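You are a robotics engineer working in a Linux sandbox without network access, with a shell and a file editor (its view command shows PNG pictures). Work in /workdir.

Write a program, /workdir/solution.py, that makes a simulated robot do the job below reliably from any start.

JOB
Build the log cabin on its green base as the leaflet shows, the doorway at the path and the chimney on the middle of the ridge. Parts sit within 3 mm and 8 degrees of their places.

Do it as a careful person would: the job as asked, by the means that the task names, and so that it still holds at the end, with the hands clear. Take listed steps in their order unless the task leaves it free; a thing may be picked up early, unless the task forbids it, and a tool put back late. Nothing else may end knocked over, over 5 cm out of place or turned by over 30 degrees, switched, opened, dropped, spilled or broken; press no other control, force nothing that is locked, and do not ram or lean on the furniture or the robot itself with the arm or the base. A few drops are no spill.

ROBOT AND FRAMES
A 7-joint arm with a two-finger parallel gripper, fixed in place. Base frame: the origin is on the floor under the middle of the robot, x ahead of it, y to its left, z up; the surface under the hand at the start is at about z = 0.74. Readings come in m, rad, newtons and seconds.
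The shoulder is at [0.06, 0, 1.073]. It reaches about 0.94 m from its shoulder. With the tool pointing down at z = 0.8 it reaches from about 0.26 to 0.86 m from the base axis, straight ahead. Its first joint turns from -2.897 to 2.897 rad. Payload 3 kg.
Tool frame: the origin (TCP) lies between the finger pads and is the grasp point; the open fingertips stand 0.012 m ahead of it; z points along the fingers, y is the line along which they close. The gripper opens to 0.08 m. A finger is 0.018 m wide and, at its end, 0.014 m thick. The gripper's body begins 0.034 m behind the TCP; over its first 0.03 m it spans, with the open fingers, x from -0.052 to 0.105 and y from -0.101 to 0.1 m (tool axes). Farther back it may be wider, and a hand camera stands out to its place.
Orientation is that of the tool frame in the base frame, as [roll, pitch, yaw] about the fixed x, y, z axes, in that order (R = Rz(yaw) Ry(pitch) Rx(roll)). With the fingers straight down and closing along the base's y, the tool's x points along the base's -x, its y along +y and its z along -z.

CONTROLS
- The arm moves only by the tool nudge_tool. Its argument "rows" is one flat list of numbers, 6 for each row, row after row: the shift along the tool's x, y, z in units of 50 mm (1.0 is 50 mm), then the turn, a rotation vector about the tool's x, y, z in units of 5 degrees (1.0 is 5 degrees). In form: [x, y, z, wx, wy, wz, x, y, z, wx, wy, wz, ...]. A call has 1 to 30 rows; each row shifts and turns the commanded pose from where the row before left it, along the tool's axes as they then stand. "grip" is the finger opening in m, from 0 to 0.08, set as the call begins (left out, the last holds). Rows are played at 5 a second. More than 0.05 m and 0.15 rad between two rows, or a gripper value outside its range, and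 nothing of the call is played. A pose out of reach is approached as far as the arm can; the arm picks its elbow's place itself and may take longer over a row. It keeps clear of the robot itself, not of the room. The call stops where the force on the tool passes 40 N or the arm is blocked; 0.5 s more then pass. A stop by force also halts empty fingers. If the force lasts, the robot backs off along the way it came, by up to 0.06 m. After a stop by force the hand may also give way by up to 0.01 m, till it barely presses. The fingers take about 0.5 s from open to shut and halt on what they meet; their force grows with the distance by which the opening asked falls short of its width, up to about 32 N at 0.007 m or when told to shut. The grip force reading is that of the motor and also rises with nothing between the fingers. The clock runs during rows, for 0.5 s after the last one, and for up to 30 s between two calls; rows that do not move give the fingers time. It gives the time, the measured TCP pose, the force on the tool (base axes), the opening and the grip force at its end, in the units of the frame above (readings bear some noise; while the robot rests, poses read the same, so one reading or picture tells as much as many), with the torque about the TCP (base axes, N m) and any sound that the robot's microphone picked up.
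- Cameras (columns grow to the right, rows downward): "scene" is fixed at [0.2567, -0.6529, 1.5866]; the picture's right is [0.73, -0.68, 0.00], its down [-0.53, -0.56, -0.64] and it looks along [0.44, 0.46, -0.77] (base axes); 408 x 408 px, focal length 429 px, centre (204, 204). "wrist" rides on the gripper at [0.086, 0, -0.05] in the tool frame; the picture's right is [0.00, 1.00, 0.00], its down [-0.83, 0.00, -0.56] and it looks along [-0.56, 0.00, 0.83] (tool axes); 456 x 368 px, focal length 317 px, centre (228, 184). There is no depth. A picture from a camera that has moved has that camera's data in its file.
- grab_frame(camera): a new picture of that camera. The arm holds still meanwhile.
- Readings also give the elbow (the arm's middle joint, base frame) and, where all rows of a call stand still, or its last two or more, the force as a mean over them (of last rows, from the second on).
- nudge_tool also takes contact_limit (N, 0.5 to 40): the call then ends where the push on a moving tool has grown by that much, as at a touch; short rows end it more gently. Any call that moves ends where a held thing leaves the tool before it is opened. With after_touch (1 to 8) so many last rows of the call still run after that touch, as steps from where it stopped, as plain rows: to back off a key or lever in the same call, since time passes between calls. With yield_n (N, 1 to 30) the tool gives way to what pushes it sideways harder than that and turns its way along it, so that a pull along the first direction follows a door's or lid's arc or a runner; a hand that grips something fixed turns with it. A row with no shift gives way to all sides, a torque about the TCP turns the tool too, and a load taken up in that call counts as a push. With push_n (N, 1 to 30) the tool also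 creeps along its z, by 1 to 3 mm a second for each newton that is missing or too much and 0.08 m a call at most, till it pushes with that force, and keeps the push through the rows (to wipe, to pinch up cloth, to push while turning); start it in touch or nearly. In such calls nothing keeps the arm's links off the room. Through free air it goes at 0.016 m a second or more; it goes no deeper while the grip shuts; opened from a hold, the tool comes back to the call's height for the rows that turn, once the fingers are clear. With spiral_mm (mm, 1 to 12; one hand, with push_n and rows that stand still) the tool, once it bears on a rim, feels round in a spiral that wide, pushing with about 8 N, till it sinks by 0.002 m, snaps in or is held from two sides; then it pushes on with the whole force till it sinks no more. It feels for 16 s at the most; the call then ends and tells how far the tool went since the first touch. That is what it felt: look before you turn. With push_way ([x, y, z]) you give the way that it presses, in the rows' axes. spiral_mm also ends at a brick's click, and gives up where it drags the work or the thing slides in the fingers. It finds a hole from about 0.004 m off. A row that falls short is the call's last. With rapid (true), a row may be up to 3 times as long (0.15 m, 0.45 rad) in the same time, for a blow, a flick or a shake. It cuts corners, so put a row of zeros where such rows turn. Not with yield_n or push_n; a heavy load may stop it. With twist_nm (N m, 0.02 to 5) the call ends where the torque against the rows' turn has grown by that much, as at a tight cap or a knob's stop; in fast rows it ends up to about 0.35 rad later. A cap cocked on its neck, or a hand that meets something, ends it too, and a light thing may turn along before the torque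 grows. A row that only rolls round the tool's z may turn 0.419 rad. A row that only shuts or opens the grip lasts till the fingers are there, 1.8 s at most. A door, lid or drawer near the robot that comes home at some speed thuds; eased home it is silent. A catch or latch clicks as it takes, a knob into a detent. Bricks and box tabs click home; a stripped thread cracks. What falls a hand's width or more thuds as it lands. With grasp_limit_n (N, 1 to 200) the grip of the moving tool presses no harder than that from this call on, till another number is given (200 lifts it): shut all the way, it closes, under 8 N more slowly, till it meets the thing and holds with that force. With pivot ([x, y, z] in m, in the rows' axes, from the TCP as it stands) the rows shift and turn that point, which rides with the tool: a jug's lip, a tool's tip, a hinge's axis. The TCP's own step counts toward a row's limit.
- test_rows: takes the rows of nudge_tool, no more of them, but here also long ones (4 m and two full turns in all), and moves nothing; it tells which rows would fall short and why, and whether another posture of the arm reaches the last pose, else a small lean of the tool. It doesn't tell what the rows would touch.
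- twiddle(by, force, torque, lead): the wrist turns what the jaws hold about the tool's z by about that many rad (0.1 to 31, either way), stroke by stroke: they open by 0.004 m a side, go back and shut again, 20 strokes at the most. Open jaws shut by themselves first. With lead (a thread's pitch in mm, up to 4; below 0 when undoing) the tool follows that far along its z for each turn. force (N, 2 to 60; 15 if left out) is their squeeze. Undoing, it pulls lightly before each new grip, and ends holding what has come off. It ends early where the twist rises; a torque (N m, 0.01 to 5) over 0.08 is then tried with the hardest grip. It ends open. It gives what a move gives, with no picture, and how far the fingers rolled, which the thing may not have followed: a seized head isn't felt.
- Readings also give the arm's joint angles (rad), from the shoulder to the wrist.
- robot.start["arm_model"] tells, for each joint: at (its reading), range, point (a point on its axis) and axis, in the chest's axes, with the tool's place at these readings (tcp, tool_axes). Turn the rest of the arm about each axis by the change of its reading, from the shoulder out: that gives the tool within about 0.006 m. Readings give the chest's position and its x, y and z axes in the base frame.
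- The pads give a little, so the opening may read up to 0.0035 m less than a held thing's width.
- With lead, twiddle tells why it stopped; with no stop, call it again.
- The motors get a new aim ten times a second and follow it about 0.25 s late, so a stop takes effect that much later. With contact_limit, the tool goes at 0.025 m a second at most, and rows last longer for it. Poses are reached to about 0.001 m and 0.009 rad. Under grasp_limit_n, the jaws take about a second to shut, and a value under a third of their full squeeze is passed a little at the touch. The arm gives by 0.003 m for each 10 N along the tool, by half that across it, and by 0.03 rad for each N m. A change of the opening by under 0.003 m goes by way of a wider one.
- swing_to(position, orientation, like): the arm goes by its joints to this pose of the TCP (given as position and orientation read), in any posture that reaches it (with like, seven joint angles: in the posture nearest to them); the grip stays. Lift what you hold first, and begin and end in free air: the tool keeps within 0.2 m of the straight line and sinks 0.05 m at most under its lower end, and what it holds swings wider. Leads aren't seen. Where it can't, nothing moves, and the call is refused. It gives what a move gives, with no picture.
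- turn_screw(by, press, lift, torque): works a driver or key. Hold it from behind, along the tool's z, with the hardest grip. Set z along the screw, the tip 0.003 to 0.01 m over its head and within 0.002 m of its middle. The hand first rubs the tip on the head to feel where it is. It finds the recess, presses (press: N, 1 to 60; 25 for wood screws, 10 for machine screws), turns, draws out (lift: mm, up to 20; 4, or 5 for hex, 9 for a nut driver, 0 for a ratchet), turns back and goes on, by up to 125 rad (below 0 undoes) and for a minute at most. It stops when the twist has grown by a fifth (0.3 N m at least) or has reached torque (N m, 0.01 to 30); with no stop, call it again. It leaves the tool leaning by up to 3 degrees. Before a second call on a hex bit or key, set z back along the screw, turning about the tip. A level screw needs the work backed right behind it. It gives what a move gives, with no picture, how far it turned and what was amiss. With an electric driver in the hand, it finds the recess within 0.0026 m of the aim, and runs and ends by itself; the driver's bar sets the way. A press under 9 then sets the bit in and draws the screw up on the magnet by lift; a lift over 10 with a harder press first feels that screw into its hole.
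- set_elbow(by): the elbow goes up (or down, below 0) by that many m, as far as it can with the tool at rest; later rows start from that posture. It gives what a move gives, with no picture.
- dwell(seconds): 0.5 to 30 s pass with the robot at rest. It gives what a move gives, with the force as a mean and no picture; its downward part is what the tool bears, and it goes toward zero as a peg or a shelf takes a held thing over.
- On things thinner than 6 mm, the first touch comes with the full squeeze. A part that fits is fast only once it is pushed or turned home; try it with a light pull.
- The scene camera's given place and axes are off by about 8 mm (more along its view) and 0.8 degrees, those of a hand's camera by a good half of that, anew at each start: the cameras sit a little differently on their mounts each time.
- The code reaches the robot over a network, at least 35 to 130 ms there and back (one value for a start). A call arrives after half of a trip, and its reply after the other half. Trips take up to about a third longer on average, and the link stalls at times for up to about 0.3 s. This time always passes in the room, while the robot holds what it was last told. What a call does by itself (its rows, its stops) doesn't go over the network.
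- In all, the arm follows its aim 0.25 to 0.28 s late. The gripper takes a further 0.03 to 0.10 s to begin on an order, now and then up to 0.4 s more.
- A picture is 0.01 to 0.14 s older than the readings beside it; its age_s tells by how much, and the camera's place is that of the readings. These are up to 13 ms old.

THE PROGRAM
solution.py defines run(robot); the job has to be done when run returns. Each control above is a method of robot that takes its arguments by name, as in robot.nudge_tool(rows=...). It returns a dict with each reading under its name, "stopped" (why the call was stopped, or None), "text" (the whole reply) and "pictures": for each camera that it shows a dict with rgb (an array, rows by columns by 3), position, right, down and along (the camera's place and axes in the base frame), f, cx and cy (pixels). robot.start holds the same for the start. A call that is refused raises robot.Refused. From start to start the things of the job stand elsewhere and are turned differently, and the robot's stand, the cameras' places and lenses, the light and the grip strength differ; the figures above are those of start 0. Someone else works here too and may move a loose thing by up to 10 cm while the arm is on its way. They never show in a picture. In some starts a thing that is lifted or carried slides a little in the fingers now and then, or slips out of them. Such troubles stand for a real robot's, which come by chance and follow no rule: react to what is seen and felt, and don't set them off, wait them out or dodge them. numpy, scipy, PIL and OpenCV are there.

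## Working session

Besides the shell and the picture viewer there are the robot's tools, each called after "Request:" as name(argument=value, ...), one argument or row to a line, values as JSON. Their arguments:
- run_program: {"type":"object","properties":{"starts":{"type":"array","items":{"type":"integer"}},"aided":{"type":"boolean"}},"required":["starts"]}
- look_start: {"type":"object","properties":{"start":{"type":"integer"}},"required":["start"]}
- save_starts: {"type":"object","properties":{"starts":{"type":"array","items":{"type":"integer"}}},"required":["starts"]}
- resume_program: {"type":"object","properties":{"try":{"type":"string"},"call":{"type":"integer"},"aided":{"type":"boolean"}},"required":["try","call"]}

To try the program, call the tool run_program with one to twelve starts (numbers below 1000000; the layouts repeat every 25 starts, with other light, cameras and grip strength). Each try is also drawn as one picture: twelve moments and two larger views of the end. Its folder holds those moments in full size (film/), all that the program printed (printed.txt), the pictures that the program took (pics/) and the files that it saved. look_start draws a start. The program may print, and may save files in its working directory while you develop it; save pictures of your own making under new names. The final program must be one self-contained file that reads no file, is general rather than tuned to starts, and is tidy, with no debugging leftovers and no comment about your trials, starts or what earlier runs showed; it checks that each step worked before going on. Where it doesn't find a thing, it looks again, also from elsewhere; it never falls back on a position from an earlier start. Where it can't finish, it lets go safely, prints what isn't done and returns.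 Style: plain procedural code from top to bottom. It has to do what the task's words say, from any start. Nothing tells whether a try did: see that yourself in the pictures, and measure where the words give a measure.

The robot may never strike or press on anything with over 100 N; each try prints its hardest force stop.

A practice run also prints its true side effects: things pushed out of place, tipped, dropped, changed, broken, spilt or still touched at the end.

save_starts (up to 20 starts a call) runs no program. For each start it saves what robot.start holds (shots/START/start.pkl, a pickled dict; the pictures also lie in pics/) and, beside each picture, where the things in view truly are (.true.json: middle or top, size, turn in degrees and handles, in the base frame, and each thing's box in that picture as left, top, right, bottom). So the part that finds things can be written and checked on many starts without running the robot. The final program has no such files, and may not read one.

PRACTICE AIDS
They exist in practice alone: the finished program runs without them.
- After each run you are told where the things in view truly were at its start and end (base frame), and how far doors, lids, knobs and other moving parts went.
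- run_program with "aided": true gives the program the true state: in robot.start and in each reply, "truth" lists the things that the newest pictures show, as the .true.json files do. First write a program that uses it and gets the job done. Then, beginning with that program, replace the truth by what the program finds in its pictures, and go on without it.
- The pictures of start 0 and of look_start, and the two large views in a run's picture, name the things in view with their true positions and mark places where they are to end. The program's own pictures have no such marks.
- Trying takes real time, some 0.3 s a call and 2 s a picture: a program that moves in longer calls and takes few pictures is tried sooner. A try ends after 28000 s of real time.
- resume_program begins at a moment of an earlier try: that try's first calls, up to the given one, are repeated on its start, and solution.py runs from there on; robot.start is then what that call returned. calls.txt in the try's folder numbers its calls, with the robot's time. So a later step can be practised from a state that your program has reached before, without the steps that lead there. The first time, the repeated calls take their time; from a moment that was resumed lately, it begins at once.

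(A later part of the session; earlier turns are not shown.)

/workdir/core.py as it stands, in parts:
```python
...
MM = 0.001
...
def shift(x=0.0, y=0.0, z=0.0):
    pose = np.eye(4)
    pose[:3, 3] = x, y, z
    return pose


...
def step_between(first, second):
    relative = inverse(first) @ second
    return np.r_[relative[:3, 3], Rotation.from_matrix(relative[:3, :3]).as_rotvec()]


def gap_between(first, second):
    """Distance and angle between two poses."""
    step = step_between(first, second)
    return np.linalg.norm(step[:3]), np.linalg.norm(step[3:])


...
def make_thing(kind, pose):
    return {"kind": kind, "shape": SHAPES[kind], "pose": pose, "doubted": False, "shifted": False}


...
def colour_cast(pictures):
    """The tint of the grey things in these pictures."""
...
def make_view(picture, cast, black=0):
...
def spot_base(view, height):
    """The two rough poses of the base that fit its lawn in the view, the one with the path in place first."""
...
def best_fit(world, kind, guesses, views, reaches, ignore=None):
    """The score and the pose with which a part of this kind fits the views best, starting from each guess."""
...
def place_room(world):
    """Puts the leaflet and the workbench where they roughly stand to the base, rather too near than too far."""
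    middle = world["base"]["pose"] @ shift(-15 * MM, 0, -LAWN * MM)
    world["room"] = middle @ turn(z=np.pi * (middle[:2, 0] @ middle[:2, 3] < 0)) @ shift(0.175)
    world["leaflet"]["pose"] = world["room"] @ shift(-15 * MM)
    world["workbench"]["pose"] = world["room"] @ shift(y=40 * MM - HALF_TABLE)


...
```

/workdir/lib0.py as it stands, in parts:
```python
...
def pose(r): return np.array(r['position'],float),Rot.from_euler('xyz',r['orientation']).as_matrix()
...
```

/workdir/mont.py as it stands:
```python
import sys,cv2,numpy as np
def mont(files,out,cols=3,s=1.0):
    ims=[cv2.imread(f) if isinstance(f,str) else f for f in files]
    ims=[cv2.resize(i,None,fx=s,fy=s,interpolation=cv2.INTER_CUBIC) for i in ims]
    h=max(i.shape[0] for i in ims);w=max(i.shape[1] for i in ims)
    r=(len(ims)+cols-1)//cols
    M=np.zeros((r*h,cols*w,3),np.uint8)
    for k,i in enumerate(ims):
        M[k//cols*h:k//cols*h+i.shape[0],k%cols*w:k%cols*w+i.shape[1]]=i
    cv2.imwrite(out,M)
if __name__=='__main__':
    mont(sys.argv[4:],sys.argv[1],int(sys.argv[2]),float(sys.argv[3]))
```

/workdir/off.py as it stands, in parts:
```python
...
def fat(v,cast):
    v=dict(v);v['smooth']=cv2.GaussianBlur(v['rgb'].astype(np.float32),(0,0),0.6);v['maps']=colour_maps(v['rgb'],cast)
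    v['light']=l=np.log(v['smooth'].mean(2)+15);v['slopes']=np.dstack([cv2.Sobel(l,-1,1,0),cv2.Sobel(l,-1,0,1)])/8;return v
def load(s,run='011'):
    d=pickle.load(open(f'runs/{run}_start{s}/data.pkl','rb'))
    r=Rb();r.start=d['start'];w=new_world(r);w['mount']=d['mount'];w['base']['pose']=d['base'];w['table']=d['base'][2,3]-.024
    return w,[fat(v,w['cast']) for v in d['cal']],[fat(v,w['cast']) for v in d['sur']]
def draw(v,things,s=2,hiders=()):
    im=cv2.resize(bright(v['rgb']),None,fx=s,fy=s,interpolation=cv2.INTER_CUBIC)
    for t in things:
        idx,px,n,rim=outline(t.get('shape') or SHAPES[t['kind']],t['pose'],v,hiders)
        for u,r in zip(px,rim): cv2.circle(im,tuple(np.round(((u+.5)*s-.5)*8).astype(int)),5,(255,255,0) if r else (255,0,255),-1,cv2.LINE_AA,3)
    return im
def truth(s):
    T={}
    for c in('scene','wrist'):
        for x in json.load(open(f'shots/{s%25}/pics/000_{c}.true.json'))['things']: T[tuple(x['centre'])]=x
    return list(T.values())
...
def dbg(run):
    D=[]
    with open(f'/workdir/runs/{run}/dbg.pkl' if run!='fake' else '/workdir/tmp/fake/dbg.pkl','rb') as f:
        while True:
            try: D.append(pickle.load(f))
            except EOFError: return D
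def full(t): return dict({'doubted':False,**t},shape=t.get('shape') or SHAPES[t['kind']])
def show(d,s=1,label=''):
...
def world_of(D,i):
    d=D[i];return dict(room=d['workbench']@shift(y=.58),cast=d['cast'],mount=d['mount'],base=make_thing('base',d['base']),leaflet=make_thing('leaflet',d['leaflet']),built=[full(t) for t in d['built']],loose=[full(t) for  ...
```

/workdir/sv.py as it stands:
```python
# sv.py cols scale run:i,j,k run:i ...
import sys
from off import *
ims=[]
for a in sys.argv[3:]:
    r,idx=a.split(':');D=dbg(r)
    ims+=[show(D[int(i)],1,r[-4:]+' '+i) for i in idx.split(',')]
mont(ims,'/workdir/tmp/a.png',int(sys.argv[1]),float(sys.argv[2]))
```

```bash
cd /workdir && cat src/30_see.py | sed -n 1,400p; cat x_dbg.py; cat res.sh; cat x_res.py
```

```text
# ---------------------------------------------------------------- pictures

def chroma(rgb):
    """Red over green, green over blue and brightness, all as logarithms."""
    logs = cv2.GaussianBlur(np.log(rgb.astype(np.float32) + 4), (0, 0), 0.8)
    return logs[..., 0] - logs[..., 1], logs[..., 1] - logs[..., 2], logs.mean(2)


def colour_cast(pictures):
    """The tint of the grey things in these pictures."""
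    red, yellow, light = np.hstack([np.reshape(chroma(rgb), (3, -1))[:, ::7] for rgb in pictures])
    tints = np.c_[red, yellow][(light > 3.8) & (light < 5.3)]
    cast = np.array([0.0, 0.06])
    for radius in (0.2, 0.12, 0.06):
        near = tints[np.linalg.norm(tints - cast, axis=1) < radius]
        if len(near):
            cast = np.median(near, axis=0)
    return cast


def black_level(views):
    """By how many grey levels the deepest shadows in the views are too light for the colour maps."""
    darkest = np.median([np.percentile(view["smooth"].mean(2), 0.3) for view in views])
    return int(np.clip(darkest - 10, 0, 8))


def colour_maps(rgb, cast):
    """For each colour of the kit, how well each pixel matches it (0 to 1)."""
    red, yellow, light = chroma(rgb)
    vivid = np.interp(light, (2.3, 2.9, 3.5, 4.0, 4.6, 5.05, 5.4), (0.6, 0.85, 1.1, 1.05, 0.9, 0.66, 0.42))
    faded = np.interp(light, (5.0, 5.55), (1, 0.3))
    red, yellow = (red - cast[0] * faded) / vivid, (yellow - cast[1] * faded) / vivid
    hue = np.arctan2(yellow, red) / DEG
    strength = np.hypot(red, yellow)
    lawn = ramp(strength, 0.25, 0.42) * ramp(hue, 92, 101) * ramp(hue, 128, 120)
    grey = ramp(strength, 0.24, 0.14)
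    dark = ramp(light, 3.45, 2.75)
    brownish = np.maximum(ramp(hue, 20, 30) * ramp(red, 0.95, 0.8), ramp(light, 3.4, 3.1))
    well_lit = ramp(light, 2.9, 3.1) * ramp(light, 5.44, 5.4)
    maps = {"wood": ramp(red + 0.13 * dark, 0.33, 0.5) * brownish,
            "red": ramp(red, 0.45, 0.8) * ramp(hue, 32, 24),
            "green": ramp(-red, 0.25, 0.5) * ramp(abs(hue), 118, 128),
            "board": ramp(red, 0.1, 0.16) * ramp(red, 0.4, 0.32) * ramp(yellow, 0.42, 0.34),
            "bare": ramp(red - 0.25 * ramp(yellow, 0.3, 0.5), -0.06, -0.02) * well_lit,
            "lawn": lawn, "path": 1 - lawn, "grey": grey, "paper": grey}
    return {name: image.astype(np.float16) for name, image in maps.items()}


def make_view(picture, cast, black=0):
    camera = shift(*picture["position"])
    axes = np.c_[picture["right"], picture["down"], picture["along"]]
    camera[:3, :3] = Rotation.from_matrix(axes).as_matrix()
    rgb = np.clip(np.asarray(picture["rgb"], int) - black, 0, 255).astype(np.uint8)
    smooth = cv2.GaussianBlur(rgb.astype(np.float32), (0, 0), 0.6)
    light = np.log(smooth.mean(2) + 15)
    return {"rgb": rgb, "smooth": smooth, "light": light, "maps": colour_maps(rgb, cast),
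            "slopes": np.dstack([cv2.Sobel(light, -1, 1, 0), cv2.Sobel(light, -1, 0, 1)]) / 8,
            "nominal": camera, "camera": camera, "f": picture["f"],
            "centre": np.array([picture["cx"], picture["cy"]]) - 0.5, "fingers": []}


def snap(world):
    """A picture of the hand camera, with the camera's true place."""
    picture = world["robot"].grab_frame(camera="wrist")["pictures"]["wrist"]
    view = make_view(picture, world["cast"], world["black"])
    view["camera"] = view["nominal"] @ world["mount"]
    view["tool"] = world["tool"]
    view["fingers"] = [(finger_solids(world["reading"]["gripper_width"]), world["tool"])]
    return view


def project(view, points):
    local = apply(inverse(view["camera"]), points)
    return local[:, :2] / np.maximum(local[:, 2:], MM) * view["f"] + view["centre"]


def unproject(view, pixels, height):
    """The points at this height that the pixels show."""
    rays = np.c_[(pixels - view["centre"]) / view["f"], np.ones(len(pixels))] @ view["camera"][:3, :3].T
    eye = view["camera"][:3, 3]
    return eye + rays * (height - eye[2]) / np.minimum(rays[:, 2:], -0.01)


def pick_pixels(image, pixels):
    """Image values at a table (rows by columns by 2) of pixels."""
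    return cv2.remap(np.float32(image), np.float32(pixels), None, cv2.INTER_LINEAR, borderMode=cv2.BORDER_REPLICATE)


def in_sight(view, points, hiders=()):
    """Which points are in the picture and not behind the fingers or the hiders (solids, pose)."""
    pixels = project(view, points)
    seen = (pixels > 3).all(1) & (pixels < np.array(view["rgb"].shape[1::-1]) - 4).all(1)
    for solids, pose in view["fingers"] + list(hiders):
        back = inverse(pose)
        seen[seen] = first_hit(solids, apply(back, view["camera"][:3, 3]), apply(back, points[seen])) > 0.997
    return seen


def unexplained(view, hiders):
    """A mask of the pixels that show none of the hiders."""
    mask = np.ones(view["rgb"].shape[:2], np.uint8)
    for solids, pose in hiders:
        for solid in solids:
            pixels = np.clip(project(view, apply(pose, solid["corners"])), -30000, 30000)
            cv2.fillConvexPoly(mask, cv2.convexHull(np.round(pixels).astype(np.int32)), 0)
    return cv2.erode(mask, np.ones((5, 5)))


def viewpoint(world, target, distance, yaw, tilt):
    """The free tool pose nearest to one from which the camera looks at the target as asked."""
    lens = world["lens"]
    slant = np.arccos(lens[2, 2])
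    choices = grid(np.arange(-180, 180, 15) * DEG, np.arange(4, 62, 6) * DEG, (1, 1.25, 1.6, 2.2))
    costs = abs(choices[:, 0]) / (30 * DEG) + abs(choices[:, 1] - tilt) / (15 * DEG) + 4 * choices[:, 2]
    for swing, lean, farther in choices[np.argsort(costs)]:
        pose = turn(z=yaw + swing) @ turn(y=slant - lean) @ DOWN
        pose = shift(*target - apply(pose @ lens, (0, 0, distance * farther))) @ pose
        if reachable(world, pose) and clearance(world, apply(pose, hand_points(world, WIDE_OPEN))) > 25 * MM:
            return pose
    return None


def look(world, target, distance, yaw, tilt):
    """A picture of the target, looking along yaw and tilted from straight down."""
    pose = viewpoint(world, target, distance, yaw, tilt)
    if pose is not None:
        travel(world, pose, grip=WIDE_OPEN)
    return snap(world)


# ---------------------------------------------------------------- fitting outlines

def outline(shape, pose, view, hiders=()):
    """The shape's edge samples that the view shows: indices, pixels, normals, and which are on its rim."""
    points, tangents, normals_a, normals_b = shape["samples"].transpose(1, 0, 2)
    eye = apply(inverse(pose), view["camera"][:3, 3])
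    facing_a, facing_b = (((eye - points) * normals).sum(1) > 0 for normals in (normals_a, normals_b))
    crease = facing_a & facing_b & ((normals_a * normals_b).sum(1) < 0.6)
    outward = normals_a + normals_b
    index = np.nonzero((facing_a != facing_b) | crease)[0]
    index = index[first_hit(shape["solids"], eye, points[index] + 0.1 * MM * outward[index]) > 0.995]
    index = index[in_sight(view, apply(pose, points[index]), hiders)]
    pixels = project(view, apply(pose, points[index]))
    along = project(view, apply(pose, points[index] + 0.1 * MM * tangents[index])) - pixels
    away = project(view, apply(pose, points[index] + 0.1 * MM * outward[index])) - pixels
    normals = along[:, ::-1] * (1, -1) / (np.linalg.norm(along, axis=1)[:, None] + 1e-12)
    normals *= np.where((normals * away).sum(1) < 0, -1, 1)[:, None]
    sideways = normals @ (inverse(pose) @ view["camera"])[:3, :2].T
    beyond = points[index] + sideways * np.linalg.norm(points[index] - eye, axis=1)[:, None] * 1.2 / view["f"]
    rim = np.zeros(len(index), bool)
    for colour in set(shape["colours"][index]):
        own = shape["colours"][index] == colour
        rim[own] = np.isinf(first_hit([s for s in shape["solids"] if s["colour"] == colour], eye, beyond[own]))
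    return index, pixels, normals, rim


def find_edges(shape, pose, view, reach, hiders=()):
    """For each sample of the outline, the likeliest edge within reach (in pixels; close up, in half millimetres)."""
    index, pixels, normals, rim = outline(shape, pose, view, hiders)
    if reach > 4:
        index, pixels, normals, rim = index[rim], pixels[rim], normals[rim], rim[rim]
    if len(index) == 0:
        return None
    distances = np.linalg.norm(apply(pose, shape["samples"][index, 0]) - view["camera"][:3, 3], axis=1)
    strides = normals * np.maximum(0.5 * MM * view["f"] / distances, 1)[:, None]
    offsets = np.arange(-reach - 2.5, reach + 2.6, 0.5)
    lines = pixels[:, None] + strides[:, None] * offsets[:, None]
    beside = strides[:, None, ::-1] * (1, -1)
    shade = sum(pick_pixels(view["smooth"], lines + k * beside) for k in (-1, 0, 1)) / 3
    match = np.zeros(lines.shape[:2])
    for colour in set(shape["colours"][index]):
        own = shape["colours"][index] == colour
        match[own] = pick_pixels(view["maps"][colour], lines[own])
    jump = np.linalg.norm(shade[:, 5:-3] - shade[:, 3:-5], axis=2)
    before, here, after = jump[:, :-2], jump[:, 1:-1], jump[:, 2:]
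    contrast = here / (shade[:, 5:-5].mean(2) + 25)
    inside = np.maximum(match[:, 2:-8], match[:, :-10])
    beyond = np.minimum(match[:, 8:-2], match[:, 10:]) * np.where(shape["colours"][index] == "grey", 0.6, 1)[:, None]
    leaving = np.clip(inside - beyond, 0, 1) * rim[:, None]
    trust = ramp(contrast, 0.015, 0.08) * (0.05 + 0.25 * inside + leaving) * ((here >= before) & (here > after))
    offsets = offsets[5:-5]
    best = np.arange(len(index)), np.argmax(trust * np.sqrt(here) * np.exp(-(offsets / reach) ** 2), 1)
    bend = np.minimum(before - 2 * here + after, -1e-6)[best]
    found = offsets[best[1]] + np.clip(0.25 * (before - after)[best] / bend, -0.25, 0.25)
    return {"points": shape["samples"][index, 0], "pixels": pixels + strides * found[:, None],
            "normals": normals, "trust": np.minimum(trust[best], 1), "offsets": found, "rim": rim,
            "inside": inside[:, len(offsets) // 2], "contrast": contrast[best], "index": index}


def edge_errors(edges, pose, view):
    """Pixel errors of the edges, and their slopes for steps of the thing and of the camera."""
    relative = inverse(view["camera"]) @ pose
    local = apply(relative, edges["points"])
    flat = local[:, :2] / local[:, 2:]
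    errors = ((flat * view["f"] + view["centre"] - edges["pixels"]) * edges["normals"]).sum(1)
    pull = np.c_[edges["normals"], -(flat * edges["normals"]).sum(1)] * view["f"] / local[:, 2:]
    own = pull @ relative[:3, :3]
    return errors, np.c_[own, np.cross(edges["points"], own)], -np.c_[pull, np.cross(local, pull)]


def leeway(x, y, z, about_x, about_y, about_z, axes=np.eye(4)):
    """Stiffness that holds a fit near its guess, given the play (mm, degrees) along these axes."""
    both = np.kron(np.eye(2), axes[:3, :3])
    return both @ np.diag(np.r_[np.array([x, y, z]) * MM, np.array([about_x, about_y, about_z]) * DEG] ** -2.0) @ both.T


def fit(shape, guess, views, reaches, stiffness, hiders=()):
    """The pose near the guess that lays the shape's outline on the edges in the views."""
    pose = guess
    for reach in reaches:
        found = [(find_edges(shape, pose, view, reach, hiders), view) for view in views]
        for _ in range(3):
            matrix, vector = stiffness.copy(), stiffness @ step_between(guess, pose)
            for edges, view in found:
                if edges:
                    errors, slopes, _ = edge_errors(edges, pose, view)
                    weights = edges["trust"] / (1 + (errors / (0.3 * reach)) ** 2) / reach ** 2
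                    matrix += slopes.T @ (slopes * weights[:, None])
                    vector += slopes.T @ (errors * weights)
            pose = stepped(pose, -np.linalg.solve(matrix, vector))
    return pose


def scan(shape, pose, views, steps, hiders=()):
    """The score and the pose of that shift which lays the shape's outline along the most edges."""
    marks = [np.zeros((len(steps), 20))]
    for view in views:
        index, _, normals, _ = outline(shape, pose, view, hiders)
        if len(index):
            points = apply(pose, shape["samples"][index, 0]) + steps[:, None]
            slope = pick_pixels(view["slopes"], project(view, points.reshape(-1, 3)).reshape(len(steps), -1, 2))
            across, along = (abs((slope * way).sum(2)) for way in (normals, normals[:, ::-1] * (1, -1)))
            marks.append(np.sqrt(ramp(across - 1.5 * along, 0.005, 0.12)))
    scores = np.hstack(marks).mean(1) - 2 * np.linalg.norm(steps, axis=1) ** 2
    return scores.max(), shift(*steps[np.argmax(scores)]) @ pose


def fit_closely(shape, guess, views, reaches, stiffness, hiders=()):
    """A fit that also sorts out the closely spaced edges across the part. Gives its score and pose."""
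    pose = fit(shape, guess, views, reaches, stiffness, hiders)
    shifted = scan(shape, pose, views, np.outer(np.linspace(-6, 6, 41) * MM, pose[:3, 0]), hiders)[1]
    poses = [pose, fit(shape, shifted, views, (4, 3, 2), stiffness, hiders)]
    scores = [agreement(shape, pose, views, hiders) for pose in poses]
    return max(scores), poses[np.argmax(scores - np.array([0, 0.02]))]


def fit_mount(world, views, reaches):
    """Fits the base's pose and the camera's seat on the hand to the views, both at once."""
    base = world["base"]
    for reach in reaches:
        found = [(find_edges(SHAPES["base"], base["pose"], view, reach), view) for view in views]
        for _ in range(4):
            level = shift(*base["pose"][:3, 3]) @ turn(z=heading(base["pose"][:3, 0]))
            matrix = np.zeros((12, 12))
            matrix[:6, :6], matrix[6:, 6:] = leeway(50, 50, 50, 0.01, 0.01, 20), leeway(2, 2, 2, 0.3, 0.3, 0.3)
            vector = matrix @ np.r_[step_between(level, base["pose"]), step_between(np.eye(4), world["mount"])]
            for edges, view in found:
                if edges:
                    errors, *slopes = edge_errors(edges, base["pose"], view)
                    slopes = np.hstack(slopes)
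                    weights = edges["trust"] / (1 + (errors / (0.25 * reach)) ** 2)
                    matrix += slopes.T @ (slopes * weights[:, None])
                    vector += slopes.T @ (errors * weights)
            step = -np.linalg.solve(matrix, vector)
            base["pose"], world["mount"] = stepped(base["pose"], step[:6]), stepped(world["mount"], step[6:])
            for view in views:
                view["camera"] = view["nominal"] @ world["mount"]


def agreement(shape, pose, views, hiders=()):
    """How well (0 to 1) the shape fits: its rim has to bound its colour, its outline to lie on edges all round."""
    bounding, sharp = np.full((2, 2, 6), [[0], [1e-6]])
    for view in views:
        edges = find_edges(shape, pose, view, 2, hiders)
        if edges:
            sides = edges["normals"] @ (inverse(pose) @ view["camera"])[:3, :2].T
            shares = np.maximum(np.c_[sides, -sides], 0) ** 4
            close = np.exp(-(edges["offsets"] / 1.3) ** 2)
            bounding += [ramp(edges["trust"], 0.1, 0.6) * close * edges["rim"], edges["rim"]] @ shares
            sharp += [ramp(edges["contrast"], 0.03, 0.1) * np.sqrt(close), np.ones(len(close))] @ shares
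    counts = np.sqrt(bounding[1])
    by_colour = (bounding[0] / bounding[1]) @ counts / max(counts.sum(), 8)
    marks, weights = sharp[:, :3] + sharp[:, 3:]
    by_edges = np.min((marks + 0.7) / (weights + 1))
    return min(by_colour, np.sqrt(by_colour * by_edges))
import pickle,builtins,traceback,re
U=np.repeat([MM,DEG],3)
np.set_printoptions(precision=2,suppress=True,linewidth=200)
DBG=[]
def log(*a,quiet=False):
    s=' '.join(str(np.round(x,1) if isinstance(x,np.ndarray) and abs(x).max()>1 else x) for x in a)
    s=re.sub(r'(?<=\S) +',' ',s).replace('[ ','[').replace(' ]',']')
    with open('log.txt','a') as f: builtins.print(('~' if quiet else '')+s,file=f)
def slim(v): return v and ([slim(x) for x in v] if isinstance(v,list) else {k:v[k] for k in ('rgb','nominal','camera','f','centre','tool','fingers')})
def lite(t): return {k:t[k] for k in t if k!='shape'}
def debug(w,tag,view,kind=None,pose=None,ref=None,score=0,first=None,quiet=False):
    if tag=='finish':
        b=w['base']['pose'];away=heading(w['leaflet']['pose'][:3,0])
        vs=[look(w,apply(b,(0,0,.07)),.24,away+yaw*DEG,52*DEG) for yaw in (110,40,-60)]
        out=[]
        for k,(kind,place) in list(enumerate(STEPS))[:len(w['built'])][-7:]:
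            sc,p=best_fit(w,kind,[b@place],vs,(8,5,3,2),w['built'][k]);e=step_between(b@place,p)/U
            out.append('%s %.2f %s %.1f'%(kind[:4],sc,e[:3].round(1),np.linalg.norm(e[3:])))
        log('END',w['reading']['clock'],' | '.join(out))
        for v in vs: debug(w,'end',v)
        return
    log('  ',len(DBG),tag,*([] if ref is None else [(step_between(ref,pose)/U).round(1),round(score,2)]),*([pose[:3,3]/MM] if tag=='FOLLOW' else []),quiet=quiet or tag=='end')
    if quiet: return
    DBG.append(0)
    with open('dbg.pkl','ab') as f: pickle.dump(dict(tag=tag,view=slim(view),first=slim(first),part=kind and dict(kind=kind,pose=pose),ref=ref,score=score,hold=w['hold'],cast=w['cast'],mount=w['mount'],base=w['base']['pose'],leaflet=w['leaflet']['pose'],workbench=w['workbench']['pose'],built=[lite(t) for t in w['built']],loose=[lite(t) for t in w['loose']],boards=w['boards'] if len(DBG)==1 else None,clock=w['reading']['clock'],shoulder=w['shoulder'],lens=w['lens'],table=w['table']),f)
_run=run
def run(robot):
    try: _run(robot)
    except Exception as e:
        log(traceback.format_exc());builtins.print('CRASH',repr(e)[:200])
#!/bin/bash
# res.sh RUN I  < experiment(w) source : builds a solution.py that resumes from debug entry I
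cd /workdir; (cat x_dbg.py x_res.py; echo "RES_RUN,RES_I='$1',$2"; cat) > tmp/x_both.py; ./build.sh tmp/x_both.py; python3 tmp/callat.py $1 $2


def _resume(robot):
    def entries(run):
        D=[]
        with open(f'/workdir/runs/{run}/dbg.pkl','rb') as f:
            while True:
                try: D.append(pickle.load(f))
                except EOFError: return D
    full=lambda t: dict({'doubted':False,**t},shape=SHAPES[t['kind']])
    D=entries(RES_RUN);d=D[RES_I];t=tool_pose(robot.start)
    w=dict(room=d['workbench']@shift(y=.58),robot=robot,reading=robot.start,cast=d['cast'],mount=d['mount'],base=make_thing('base',d['base']),leaflet=make_thing('leaflet',d['leaflet']),built=[full(x) for x in d['built']],loose=[full(x) for x in d['loose']],boards=D[0]['boards'],shoulder=d['shoulder'],lens=d['lens'],table=d['table'],tool=t,aim=t,workbench=make_thing('workbench',d['workbench']),held=None,hold=None,failed=[],doubt=None,hunch=(0,None))
    return w
def limited(n):
    global plan_move
    inner=plan_move;count=[0]
    def plan_move(w):
        count[0]+=1
        if count[0]>n: raise StopIteration
        return inner(w)
def _run(robot):
    w=_resume(robot)
    try: experiment(w)
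    except StopIteration: pass
```

```bash
cd /workdir && cut -c1-230 runs/051_start4232/log.txt | head -50; python3 sv.py 3 1 051_start4232:37,38,41,48 2>&1 | tail -3
```

```text
~   SHORT [-0.4 0.1 0.3 1.9 -0.1 1.4 -0.2] [578.2 -88.8 1054.8] 
~   SHORT [-0.5 0.3 0.3 2.1 -0.3 0.8 -1.5] [614.6 -124.7 926.7] 
~   SHORT [-0.5 0.3 0.3 2.5 -0.4 0.1 -2.9] [547. -89.4 832.5] 
~   SHORT [-0.1 0.5 -0.1 2.1 0.4 0.4 -0.9] [669.8 -91.4 831.1] 
~   SHORT [0.3 0.3 -0.4 2.2 0.3 0.8 1.] [612.5 -53.3 921.3] 
~   SHORT [0.1 0.6 -0.3 1.9 0.1 1.1 -0.3] [592.9 -90.6 826.8] 
cal [0. 0. 0. 0.63 0.64 0.5 0.83 0.82 0.65 0. 0. 0.02]
~   SHORT [0.2 0.1 -0.3 1.6 0. 1.7 -0.] [588.6 -3.4 1171.3] 
~   SHORT [0.2 -0.1 -0.3 2.2 -0.1 1.4 -0.2] [494.1 -80.4 1056.6] 
~   SHORT [0.3 0. -0.5 2.5 -0.2 0.6 -1.6] [517.1 -115.6 925.9] 
~   elbow [0.3 0. -0.5 2.5 -0.2 0.6 -1.6] [517.1 -115.6 925.9] 39.5
~   elbow [0.3 0. -0.5 2.5 -0.2 0.6 -1.6] [517.1 -115.4 926.1] 40.7
~   SHORT [1.6 -0.3 -2.1 2.7 -1.3 0.2 -2.3] [450.7 -83.7 832.5] 
   unwound [-0.7 -0.4 0.4 2.3 0.2 1.2 -0.2]
~   SHORT [-0.1 0.1 0.1 2.8 0.5 -0. -3.6] [447.4 -78.3 831.7] 
~   SHORT [0.3 0.4 -0.4 2.4 0.8 0.3 -1.2] [574.2 -79.5 835.6] 
~   SHORT [0.8 -0. -0.9 2.5 0.1 0.7 1.1] [515. -43.2 925.1] 
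~   elbow [0.8 -0. -0.9 2.5 0.1 0.7 1.1] [515. -43.2 925.1] 78.0
~   elbow [0.8 -0. -0.9 2.5 0.1 0.7 1.1] [515.1 -43.2 925.1] 79.3
~   SHORT [0.6 0.5 -0.7 2.3 0.3 1. -0.4] [497.8 -81.7 827.5] 
cal [0. 0. 0. 0. 0. 0. 0.84 0.87 0.85 0.89 0.85 0.77]
~   elbow [0.6 0.5 -0.7 2.3 0.3 1. -0.4] [497.8 -81.7 827.5] 83.9
~   elbow [-0.1 0.3 -0.1 2.3 -0.1 0.9 -0.2] [497.7 -81.4 827.7] 86.1
~   SHORT [0.1 0.1 0. 2.1 0. 1.3 0.] [543.8 59.3 1015.8] 
~   SHORT [0.3 0.2 0.2 1.9 0.1 1.3 0.4] [528.1 298.9 1015.2] 
~   SHORT [0.3 -0.3 0.2 2.5 0.2 1.2 0.3] [394.6 189.4 1015.6] 
~   SHORT [0.5 -0.5 0.4 2.7 0.4 1.2 0.5] [227.5 276.2 1013.4] 
~   SHORT [0.2 -0.7 -0. 2.8 0. 1.5 0.1] [273.3 42.4 1017.5] 
~   SHORT [-0.2 -0.6 -0.5 2.7 -0.5 1.3 -0.5] [265. -239.6 1015.3] 
~   SHORT [-0.4 0.2 -0.8 2. -0.1 1.1 -1.1] [285.2 -518.8 1013.] 
~   elbow [-0.4 0.2 -0.8 2. -0.1 1.1 -1.1] [285.2 -518.8 1013.] 105.2
~   elbow [-0.4 0.2 -0.8 2. -0.1 1.1 -1.1] [285.3 -518.7 1013.] 106.2
~   SHORT [-0.2 0.3 -0.6 1.9 -0.1 1.2 -0.9] [439. -426.8 1011.6] 
~   elbow [-0.2 0.3 -0.6 1.9 -0.1 1.2 -0.9] [439. -426.8 1011.6] 108.6
~   elbow [-0.2 0.3 -0.6 1.9 -0.1 1.2 -0.9] [438.9 -426.9 1011.5] 109.6
~   SHORT [-0.4 0.9 -0.5 0.9 0.2 1.6 -0.9] [583.7 -497.8 1010.8] 
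~   SHORT [0.1 0.3 -0.5 1.9 -0. 1.3 -0.5] [562.6 -217.3 1010.9] 
~   seen roof panel [661.4 -431.6 761.2] 0.82
~   seen roof panel [549. -560.4 757.] 0.86
~   seen gable [416.2 -269. 762.] 0.91
~   seen gable [741.3 -282.6 771.2] 0.87
~   seen side log [552. 218.1 758.9] 0.83
~   seen side log [597. 217.6 759.1] 0.86
~   seen side log [478. 237.6 757.5] 0.77
~   seen side log [638.6 248.4 759.5] 0.85
~   seen side log [687.2 216.6 758.8] 0.85
~   miss side log [552.4 -274.6 759.2] 0.24
~   miss side log [552.4 -274.6 759.2] 0.24
~   seen side log [597.4 -247.7 759.3] 0.68
~   seen end log [552.6 -278.8 759.3] 0.83
```

View /workdir/tmp/a.png

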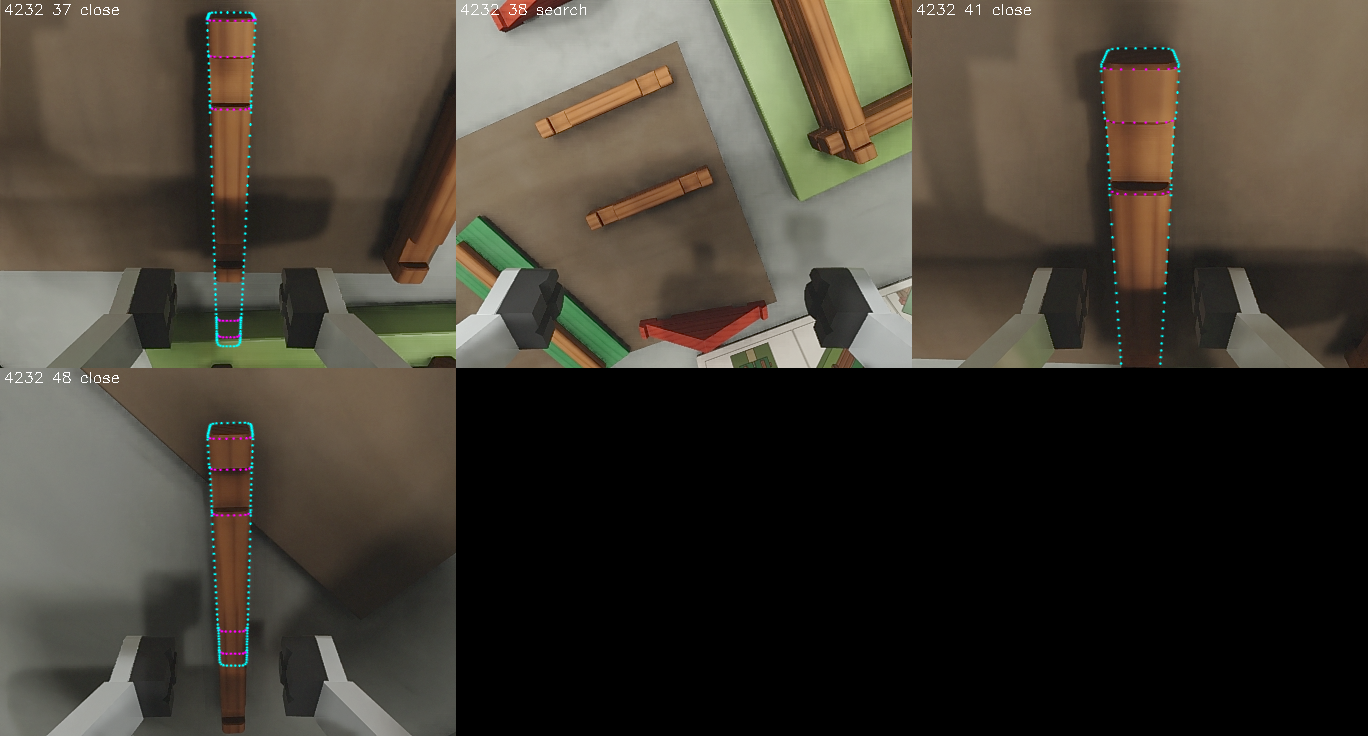

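```bash
cd /workdir && sed -i "s/def full(t): return dict({'doubted':False,\*\*t}/def full(t): return dict({'doubted':False,'shifted':False,**t}/; s/failed=\[\],doubt=None,hunch=(0,None))/failed=[],doubt=None,hunch=(0,None),black=0)/" off.py && sed -i "s/dict({'doubted':False,\*\*t}/dict({'doubted':False,'shifted':False,**t}/; s/hunch=(0,None))/hunch=(0,None),black=0)/" x_res.py && cat > tmp/riv.py <<'E'
import sys;sys.path.insert(0,'/workdir')
from off import *
import os
def rival(w,kind,pose,views,ign):
    r={'side log':'end log','end log':'side log'}[kind]
    return best_fit(w,r,[pose@shift(s*31*MM) for s in (1,-1)],views,(4,3,2),ign)[0]
rows=[]
for run in sys.argv[1:]:
    D=dbg(run)
    for i,d in enumerate(D):
        if d['tag']=='close' and d['part']['kind'] in('side log','end log'):
            w=world_of(D,i);v=fat(d['view'],d['cast'])
            ign=min(w['loose'],key=lambda p:gap_between(p['pose'],d['ref'])[0])
            rows.append((run,i,'close',d['part']['kind'],d['score'],rival(w,d['part']['kind'],d['part']['pose'],[v],ign)))
        if d['tag']=='survey':
            w=world_of(D,i);vs=[fat(v,d['cast']) for v in d['view'][:10]]
            for p in w['loose']:
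                if p['kind'] in('side log','end log'):
                    rows.append((run,i,'survey',p['kind'],best_fit(w,p['kind'],[p['pose']],vs,(4,3,2),p)[0],rival(w,p['kind'],p['pose'],vs,p)))
for tag in('survey','close'):
    for kind in('side log','end log'):
        R=[r for r in rows if r[2]==tag and r[3]==kind];df=np.array([r[5]-r[4] for r in R])
        print(tag,kind,len(R),np.percentile(df,[0,10,50,90,99,100]))
        for r in R:
            if r[5]-r[4]>-0.02: print('   ',r[0],r[1],round(r[4],2),round(r[5],2))
E
(python3 tmp/riv.py $(ls runs | grep ^051_) > tmp/r1.txt &  python3 tmp/riv.py $(ls runs | grep ^049_) > tmp/r2.txt; wait); cat tmp/r1.txt tmp/r2.txt
```

```text
survey side log 72 [-0.28 -0.26 -0.22 -0.17 -0.04  0.21]
    051_start4232 0 0.64 0.85
survey end log 48 [-0.42 -0.38 -0.32 -0.23 -0.07  0.04]
    051_start4232 0 0.79 0.83
close side log 235 [-0.45 -0.19 -0.13  0.    0.02  0.3 ]
    051_start10243 14 0.89 0.89
    051_start10243 18 0.89 0.89
    051_start10243 38 0.11 0.13
    051_start10243 42 0.9 0.9
    051_start10243 51 0.9 0.89
    051_start10243 64 0.91 0.9
    051_start10243 73 0.91 0.9
    051_start1227 15 0.9 0.9
    051_start1227 19 0.87 0.87
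    051_start1227 42 0.86 0.86
    051_start1227 46 0.81 0.82
    051_start1227 58 0.88 0.87
    051_start1227 62 0.86 0.84
    051_start199 27 0.87 0.87
    051_start199 31 0.86 0.86
    051_start199 56 0.88 0.88
    051_start199 60 0.89 0.89
    051_start199 73 0.91 0.92
    051_start199 82 0.86 0.85
    051_start2229 20 0.86 0.86
    051_start2229 24 0.84 0.84
    051_start2229 46 0.86 0.87
    051_start2229 50 0.88 0.87
    051_start2229 63 0.88 0.88
    051_start3230 14 0.9 0.89
    051_start3230 18 0.89 0.9
    051_start3230 41 0.88 0.88
    051_start3230 45 0.82 0.82
    051_start3230 64 0.87 0.88
    051_start3230 68 0.87 0.88
    051_start4232 37 0.59 0.9
    051_start4232 40 0.6 0.84
    051_start4232 59 0.87 0.86
    051_start4232 65 0.58 0.6
    051_start4232 73 0.6 0.59
    051_start4232 80 0.65 0.64
    051_start4232 96 0.63 0.64
    051_start4232 103 0.62 0.6
    051_start4232 111 0.63 0.62
    051_start4232 119 0.63 0.61
    051_start4232 127 0.63 0.61
    051_start4232 141 0.61 0.63
    051_start4232 148 0.68 0.66
    051_start4232 155 0.67 0.66
    051_start4232 162 0.64 0.62
    051_start4232 169 0.64 0.64
    051_start4232 183 0.65 0.65
    051_start4232 192 0.71 0.69
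    051_start4232 204 0.66 0.64
    051_start4232 224 0.69 0.68
    051_start5234 18 0.89 0.88
    051_start5234 34 0.85 0.85
    051_start5234 38 0.86 0.86
    051_start5234 51 0.88 0.87
    051_start5234 55 0.91 0.91
    051_start53 14 0.85 0.83
    051_start53 18 0.85 0.85
    051_start53 34 0.88 0.87
    051_start53 38 0.86 0.85
    051_start53 56 0.88 0.87
    051_start53 61 0.89 0.88
    051_start53 65 0.86 0.86
    051_start6235 27 0.87 0.87
    051_start6235 31 0.9 0.91
    051_start6235 48 0.89 0.89
    051_start6235 52 0.86 0.88
    051_start6235 65 0.8 0.8
    051_start6235 74 0.86 0.86
    051_start6235 79 0.92 0.92
    051_start7236 18 0.89 0.89
    051_start7236 22 0.85 0.84
    051_start7236 44 0.81 0.8
    051_start7236 48 0.91 0.91
    051_start7236 53 0.89 0.89
    051_start7236 65 0.89 0.89
    051_start7236 78 0.74 0.76
    051_start8241 14 0.83 0.83
    051_start8241 34 0.87 0.87
    051_start8241 38 0.86 0.86
    051_start8241 81 0.86 0.85
close end log 98 [-0.28 -0.18 -0.08  0.    0.02  0.13]
    051_start199 23 0.91 0.91
    051_start2229 14 0.86 0.88
    051_start3230 53 0.73 0.73
    051_start4232 30 0.91 0.91
    051_start4232 48 0.68 0.81
    051_start4232 49 0.88 0.88
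    051_start5234 41 0.9 0.9
    051_start5234 42 0.92 0.92
    051_start53 10 0.89 0.89
    051_start6235 23 0.93 0.93
    051_start7236 14 0.89 0.89
    051_start7236 40 0.88 0.89
    051_start7236 57 0.91 0.91
    051_start7236 61 0.88 0.88
    051_start8241 10 0.93 0.93
    051_start8241 41 0.88 0.86
    051_start8241 42 0.92 0.92
    051_start9242 44 0.77 0.77
survey side log 72 [-0.27 -0.25 -0.22 -0.16 -0.11 -0.04]
survey end log 48 [-0.43 -0.4  -0.32 -0.22 -0.17 -0.14]
close side log 187 [-0.85 -0.2  -0.13  0.    0.01  0.04]
    049_start187 18 0.87 0.87
    049_start187 34 0.87 0.87
    049_start187 38 0.87 0.86
    049_start187 51 0.86 0.86
    049_start187 60 0.87 0.87
    049_start188 14 0.85 0.85
    049_start188 18 0.87 0.87
    049_start188 34 0.92 0.92
    049_start188 38 0.88 0.87
    049_start188 55 0.85 0.85
    049_start188 64 0.85 0.83
    049_start189 19 0.87 0.85
    049_start189 23 0.86 0.86
    049_start189 45 0.86 0.84
    049_start189 49 0.85 0.84
    049_start189 61 0.86 0.85
    049_start190 14 0.85 0.85
    049_start190 18 0.0 0.0
    049_start190 22 0.81 0.8
    049_start190 74 0.83 0.84
    049_start190 80 0.58 0.58
    049_start190 112 0.76 0.74
    049_start191 17 0.89 0.89
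    049_start191 21 0.82 0.81
    049_start191 38 0.86 0.85
    049_start191 42 0.83 0.81
    049_start191 77 0.81 0.81
    049_start192 17 0.85 0.85
    049_start192 22 0.86 0.86
    049_start192 26 0.85 0.84
    049_start192 31 0.87 0.88
    049_start192 43 0.87 0.88
    049_start192 66 0.84 0.84
    049_start192 72 0.87 0.86
    049_start192 76 0.86 0.86
    049_start192 93 0.88 0.88
    049_start192 103 0.88 0.89
    049_start193 14 0.87 0.86
    049_start193 18 0.88 0.87
    049_start193 42 0.86 0.86
    049_start193 46 0.84 0.83
    049_start193 58 0.88 0.88
    049_start193 66 0.0 0.0
    049_start193 70 0.89 0.89
    049_start194 14 0.87 0.87
    049_start194 19 0.9 0.9
    049_start194 35 0.89 0.89
    049_start194 44 0.88 0.87
    049_start194 57 0.88 0.87
    049_start194 60 0.74 0.74
    049_start194 67 0.87 0.86
    049_start195 19 0.83 0.83
    049_start195 42 0.85 0.85
    049_start195 46 0.87 0.88
    049_start195 58 0.9 0.89
    049_start195 62 0.87 0.87
    049_start196 17 0.9 0.89
    049_start196 21 0.9 0.89
    049_start196 44 0.85 0.86
    049_start196 48 0.84 0.83
    049_start196 60 0.91 0.91
    049_start196 64 0.92 0.92
    049_start197 14 0.1 0.14
    049_start197 18 0.89 0.87
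    049_start197 22 0.88 0.88
    049_start197 60 0.91 0.9
    049_start197 69 0.89 0.89
    049_start198 14 0.89 0.87
    049_start198 18 0.88 0.87
    049_start198 34 0.87 0.86
    049_start198 38 0.86 0.86
    049_start198 50 0.87 0.87
    049_start198 54 0.87 0.86
close end log 99 [-0.28 -0.18 -0.08  0.    0.03  0.04]
    049_start187 42 0.91 0.91
    049_start188 45 0.86 0.86
    049_start189 15 0.85 0.85
    049_start189 41 0.87 0.88
    049_start189 53 0.73 0.73
    049_start189 57 0.83 0.86
    049_start190 9 0.74 0.75
    049_start190 10 0.7 0.69
    049_start190 63 0.78 0.77
    049_start190 64 0.63 0.65
    049_start190 65 0.76 0.79
    049_start190 84 0.72 0.72
    049_start190 85 0.74 0.72
    049_start190 89 0.36 0.37
    049_start191 13 0.84 0.87
    049_start191 33 0.68 0.66
    049_start191 46 0.93 0.93
    049_start192 61 0.82 0.82
    049_start196 52 0.91 0.91
    049_start198 41 0.84 0.88
    049_start198 42 0.85 0.84
```

```bash
cd /workdir && cat > tmp/rm.py <<'E'
import sys;sys.path.insert(0,'/workdir')
from off import *
import os
def first(run):
    with open(f'/workdir/runs/{run}/dbg.pkl','rb') as f: return pickle.load(f)
for run in sorted(r for r in os.listdir('runs') if r[:4] in('048_','049_','051_')):
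    d=first(run)
    js=sorted(glob.glob(f'runs/{run}/pics/*scene*.json'))
    js=[j for j in js if 'true' not in j]
    s=int(run.split('start')[1])
    if js:
        p=json.load(open(js[0]));p['rgb']=cv2.imread(js[0][:-5]+'.png')[:,:,::-1]
    else: p=pickle.load(open(f'shots/{s%25}/start.pkl','rb'))['pictures']['scene']
    try: g=spot_base(make_view(p,colour_cast([p['rgb']])),.764)[0]
    except Exception as e: print(run,e,list(p));continue
    w=dict(base=make_thing('base',d['base']),leaflet={},workbench={});place_room(w);r1=w['room']
    w['base']['pose']=g;place_room(w);r0=w['room']
    room=d['workbench']@shift(y=.58)
    print(run,bool(js),'scene',(step_between(room,r0)/U)[[0,1,2,5]].round(0),'final',(step_between(room,r1)/U)[[0,1,5]].round(0),'leaf',(step_between(room,d['leaflet'])/U)[[0,1,5]].round(0))
E
python3 tmp/rm.py
```

```text
048_start175 True scene [ 8. -3.  0. -1.] final [16. -5. -2.] leaf [ 0. -0. -0.]
048_start176 True scene [ 8. -7. -0.  1.] final [13.  3.  0.] leaf [ 0. 24. -0.]
048_start177 True scene [-22. -33.  -1.   3.] final [-2.  9.  2.] leaf [0. 1. 0.]
048_start178 True scene [ 1.  1. -0.  5.] final [ 8. 17.  6.] leaf [ 0. 31.  0.]
048_start179 True scene [-22. -26.  -0.  -0.] final [-8.  1.  0.] leaf [0. 0. 0.]
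048_start180 True scene [-2. -3. -0.  1.] final [-6. -3.  1.] leaf [-0. 20.  0.]
048_start181 True scene [-33. -19.  -1.  -0.] final [ 2. -3.  0.] leaf [   0. -115.    2.]
048_start182 True scene [-6. 12. -0.  4.] final [-7.  8.  4.] leaf [ -0. -15.   2.]
048_start183 True scene [-14. -35.  -1.   2.] final [-6.  0.  3.] leaf [-0. -2. -1.]
048_start184 True scene [-20. -40.  -1.   1.] final [-6. -5.  2.] leaf [0. 9. 0.]
048_start185 True scene [-12.  -4.  -1.   5.] final [ 3. 21.  5.] leaf [ 0. 47.  1.]
048_start186 True scene [-1. 18.  0.  3.] final [ 4. 17.  4.] leaf [  0. -14.  -2.]
049_start187 True scene [ -4. -32.   1.  -4.] final [  2. -16.  -4.] leaf [ 0. -6. -1.]
049_start188 True scene [25. -2. -0.  3.] final [13. 12.  4.] leaf [ 0. -0.  0.]
049_start189 True scene [ -7. -22.  -1.   2.] final [-9.  9.  3.] leaf [  0. -16.   1.]
049_start190 True scene [-52.  -9.  -1.   0.] final [-43.  16.   0.] leaf [-0.  7. -2.]
049_start191 True scene [ 2. -6.  0. -4.] final [13. -7. -4.] leaf [ 0.  0. -0.]
049_start192 True scene [-11. -14.  -0.   0.] final [-7.  1.  0.] leaf [ -0. -30.   1.]
049_start193 True scene [12. -9. -1. -2.] final [-8. -4. -2.] leaf [ 0. 97.  3.]
049_start194 True scene [-35.  -7.  -1.   1.] final [-17.  -0.   1.] leaf [ 0. -8. -1.]
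049_start195 True scene [-52.  16.  -0.  -1.] final [-21.  -0.  -1.] leaf [  0. -53.   0.]
049_start196 True scene [-4.  1. -0.  2.] final [9. 5. 2.] leaf [ 0. 16. -1.]
049_start197 True scene [26.  4. -1.  2.] final [14.  3.  2.] leaf [-0.  2.  0.]
049_start198 True scene [-34.   8.  -0.   1.] final [-23.   3.   0.] leaf [  0. -26.  -1.]
051_start10243 True scene [-7. -3. -0. -1.] final [-8. -4. -2.] leaf [ 0. 97.  3.]
051_start1227 True scene [-53. -78.  -0.   0.] final [-1.  9.  2.] leaf [-0. 81.  0.]
051_start199 True scene [11.  4. -1.  0.] final [3. 1. 0.] leaf [ -0. -36.  -2.]
051_start2229 True scene [-5. 15. -0.  0.] final [-8.  3.  0.] leaf [ 0.  4. -0.]
051_start3230 True scene [-8. -4. -0.  1.] final [-4. -1.  1.] leaf [ 0. 23.  0.]
051_start4232 True scene [-13.  14.  -1.   4.] final [-103.   18.    4.] leaf [ -0. -15.   2.]
051_start5234 True scene [ 1.  8. -0.  3.] final [-5. -5.  2.] leaf [0. 9. 0.]
051_start53 True scene [11.  1. -1.  5.] final [ 7. 17.  6.] leaf [ 0. 31. -0.]
051_start6235 True scene [-8. 17. -1.  5.] final [ 4. 21.  5.] leaf [-0. 47.  1.]
051_start7236 True scene [-9. 11. -0.  3.] final [ 3. 16.  4.] leaf [ -0. -15.  -2.]
051_start8241 True scene [  3. -19.   1.  -5.] final [13. -6. -4.] leaf [ 0.  0. -0.]
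051_start9242 True scene [-10.  12.  -1.   0.] final [-7.  3.  0.] leaf [  0. -29.   2.]
```

```bash
cd /workdir && cat > tmp/lf.py <<'E'
import sys;sys.path.insert(0,'/workdir')
from off import *
def first(run):
    with open(f'/workdir/runs/{run}/dbg.pkl','rb') as f: return pickle.load(f)
d=first(sys.argv[1]);ims=[]
for k in map(int,sys.argv[2].split(',')):
    im=draw(d['view'][k],[dict(kind='leaflet',pose=d['leaflet'])],1);cv2.putText(im,str(k),(3,14),0,.5,(0,0,255),1);ims.append(im)
cv2.imwrite('tmp/a.png',np.vstack([np.hstack(ims[i:i+3]) for i in range(0,len(ims),3)]))
E
python3 tmp/lf.py 051_start1227 0,1,8,9,10,11,13,14,15; python3 -c "
from off import *
print([(t.get('name'),t['centre']) for t in truth(2)])"; cat mont.py
```

```text
[('cabin base', [0.627, 0.016, 0.757]), ('side wall log', [0.427, 0.357, 0.755]), ('side wall log', [0.553, 0.315, 0.759]), ('side wall log', [0.597, 0.313, 0.759]), ('side wall log', [0.642, 0.311, 0.759]), ('side wall log', [0.687, 0.308, 0.759]), ('side wall log', [0.732, 0.306, 0.759]), ('door log', [0.458, 0.142, 0.747]), ('end wall log', [0.508, -0.179, 0.759]), ('door log', [0.57, 0.156, 0.759]), ('end wall log', [0.553, -0.179, 0.759]), ('door log', [0.66, 0.141, 0.759]), ('end wall log', [0.603, -0.157, 0.759]), ('door log', [0.716, 0.178, 0.759]), ('end wall log', [0.643, -0.179, 0.759]), ('cabin gable', [0.789, -0.183, 0.759])]
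import sys,cv2,numpy as np
def mont(files,out,cols=3,s=1.0):
    ims=[cv2.imread(f) if isinstance(f,str) else f for f in files]
    ims=[cv2.resize(i,None,fx=s,fy=s,interpolation=cv2.INTER_CUBIC) for i in ims]
    h=max(i.shape[0] for i in ims);w=max(i.shape[1] for i in ims)
    r=(len(ims)+cols-1)//cols
    M=np.zeros((r*h,cols*w,3),np.uint8)
    for k,i in enumerate(ims):
        M[k//cols*h:k//cols*h+i.shape[0],k%cols*w:k%cols*w+i.shape[1]]=i
    cv2.imwrite(out,M)
if __name__=='__main__':
    mont(sys.argv[4:],sys.argv[1],int(sys.argv[2]),float(sys.argv[3]))
```

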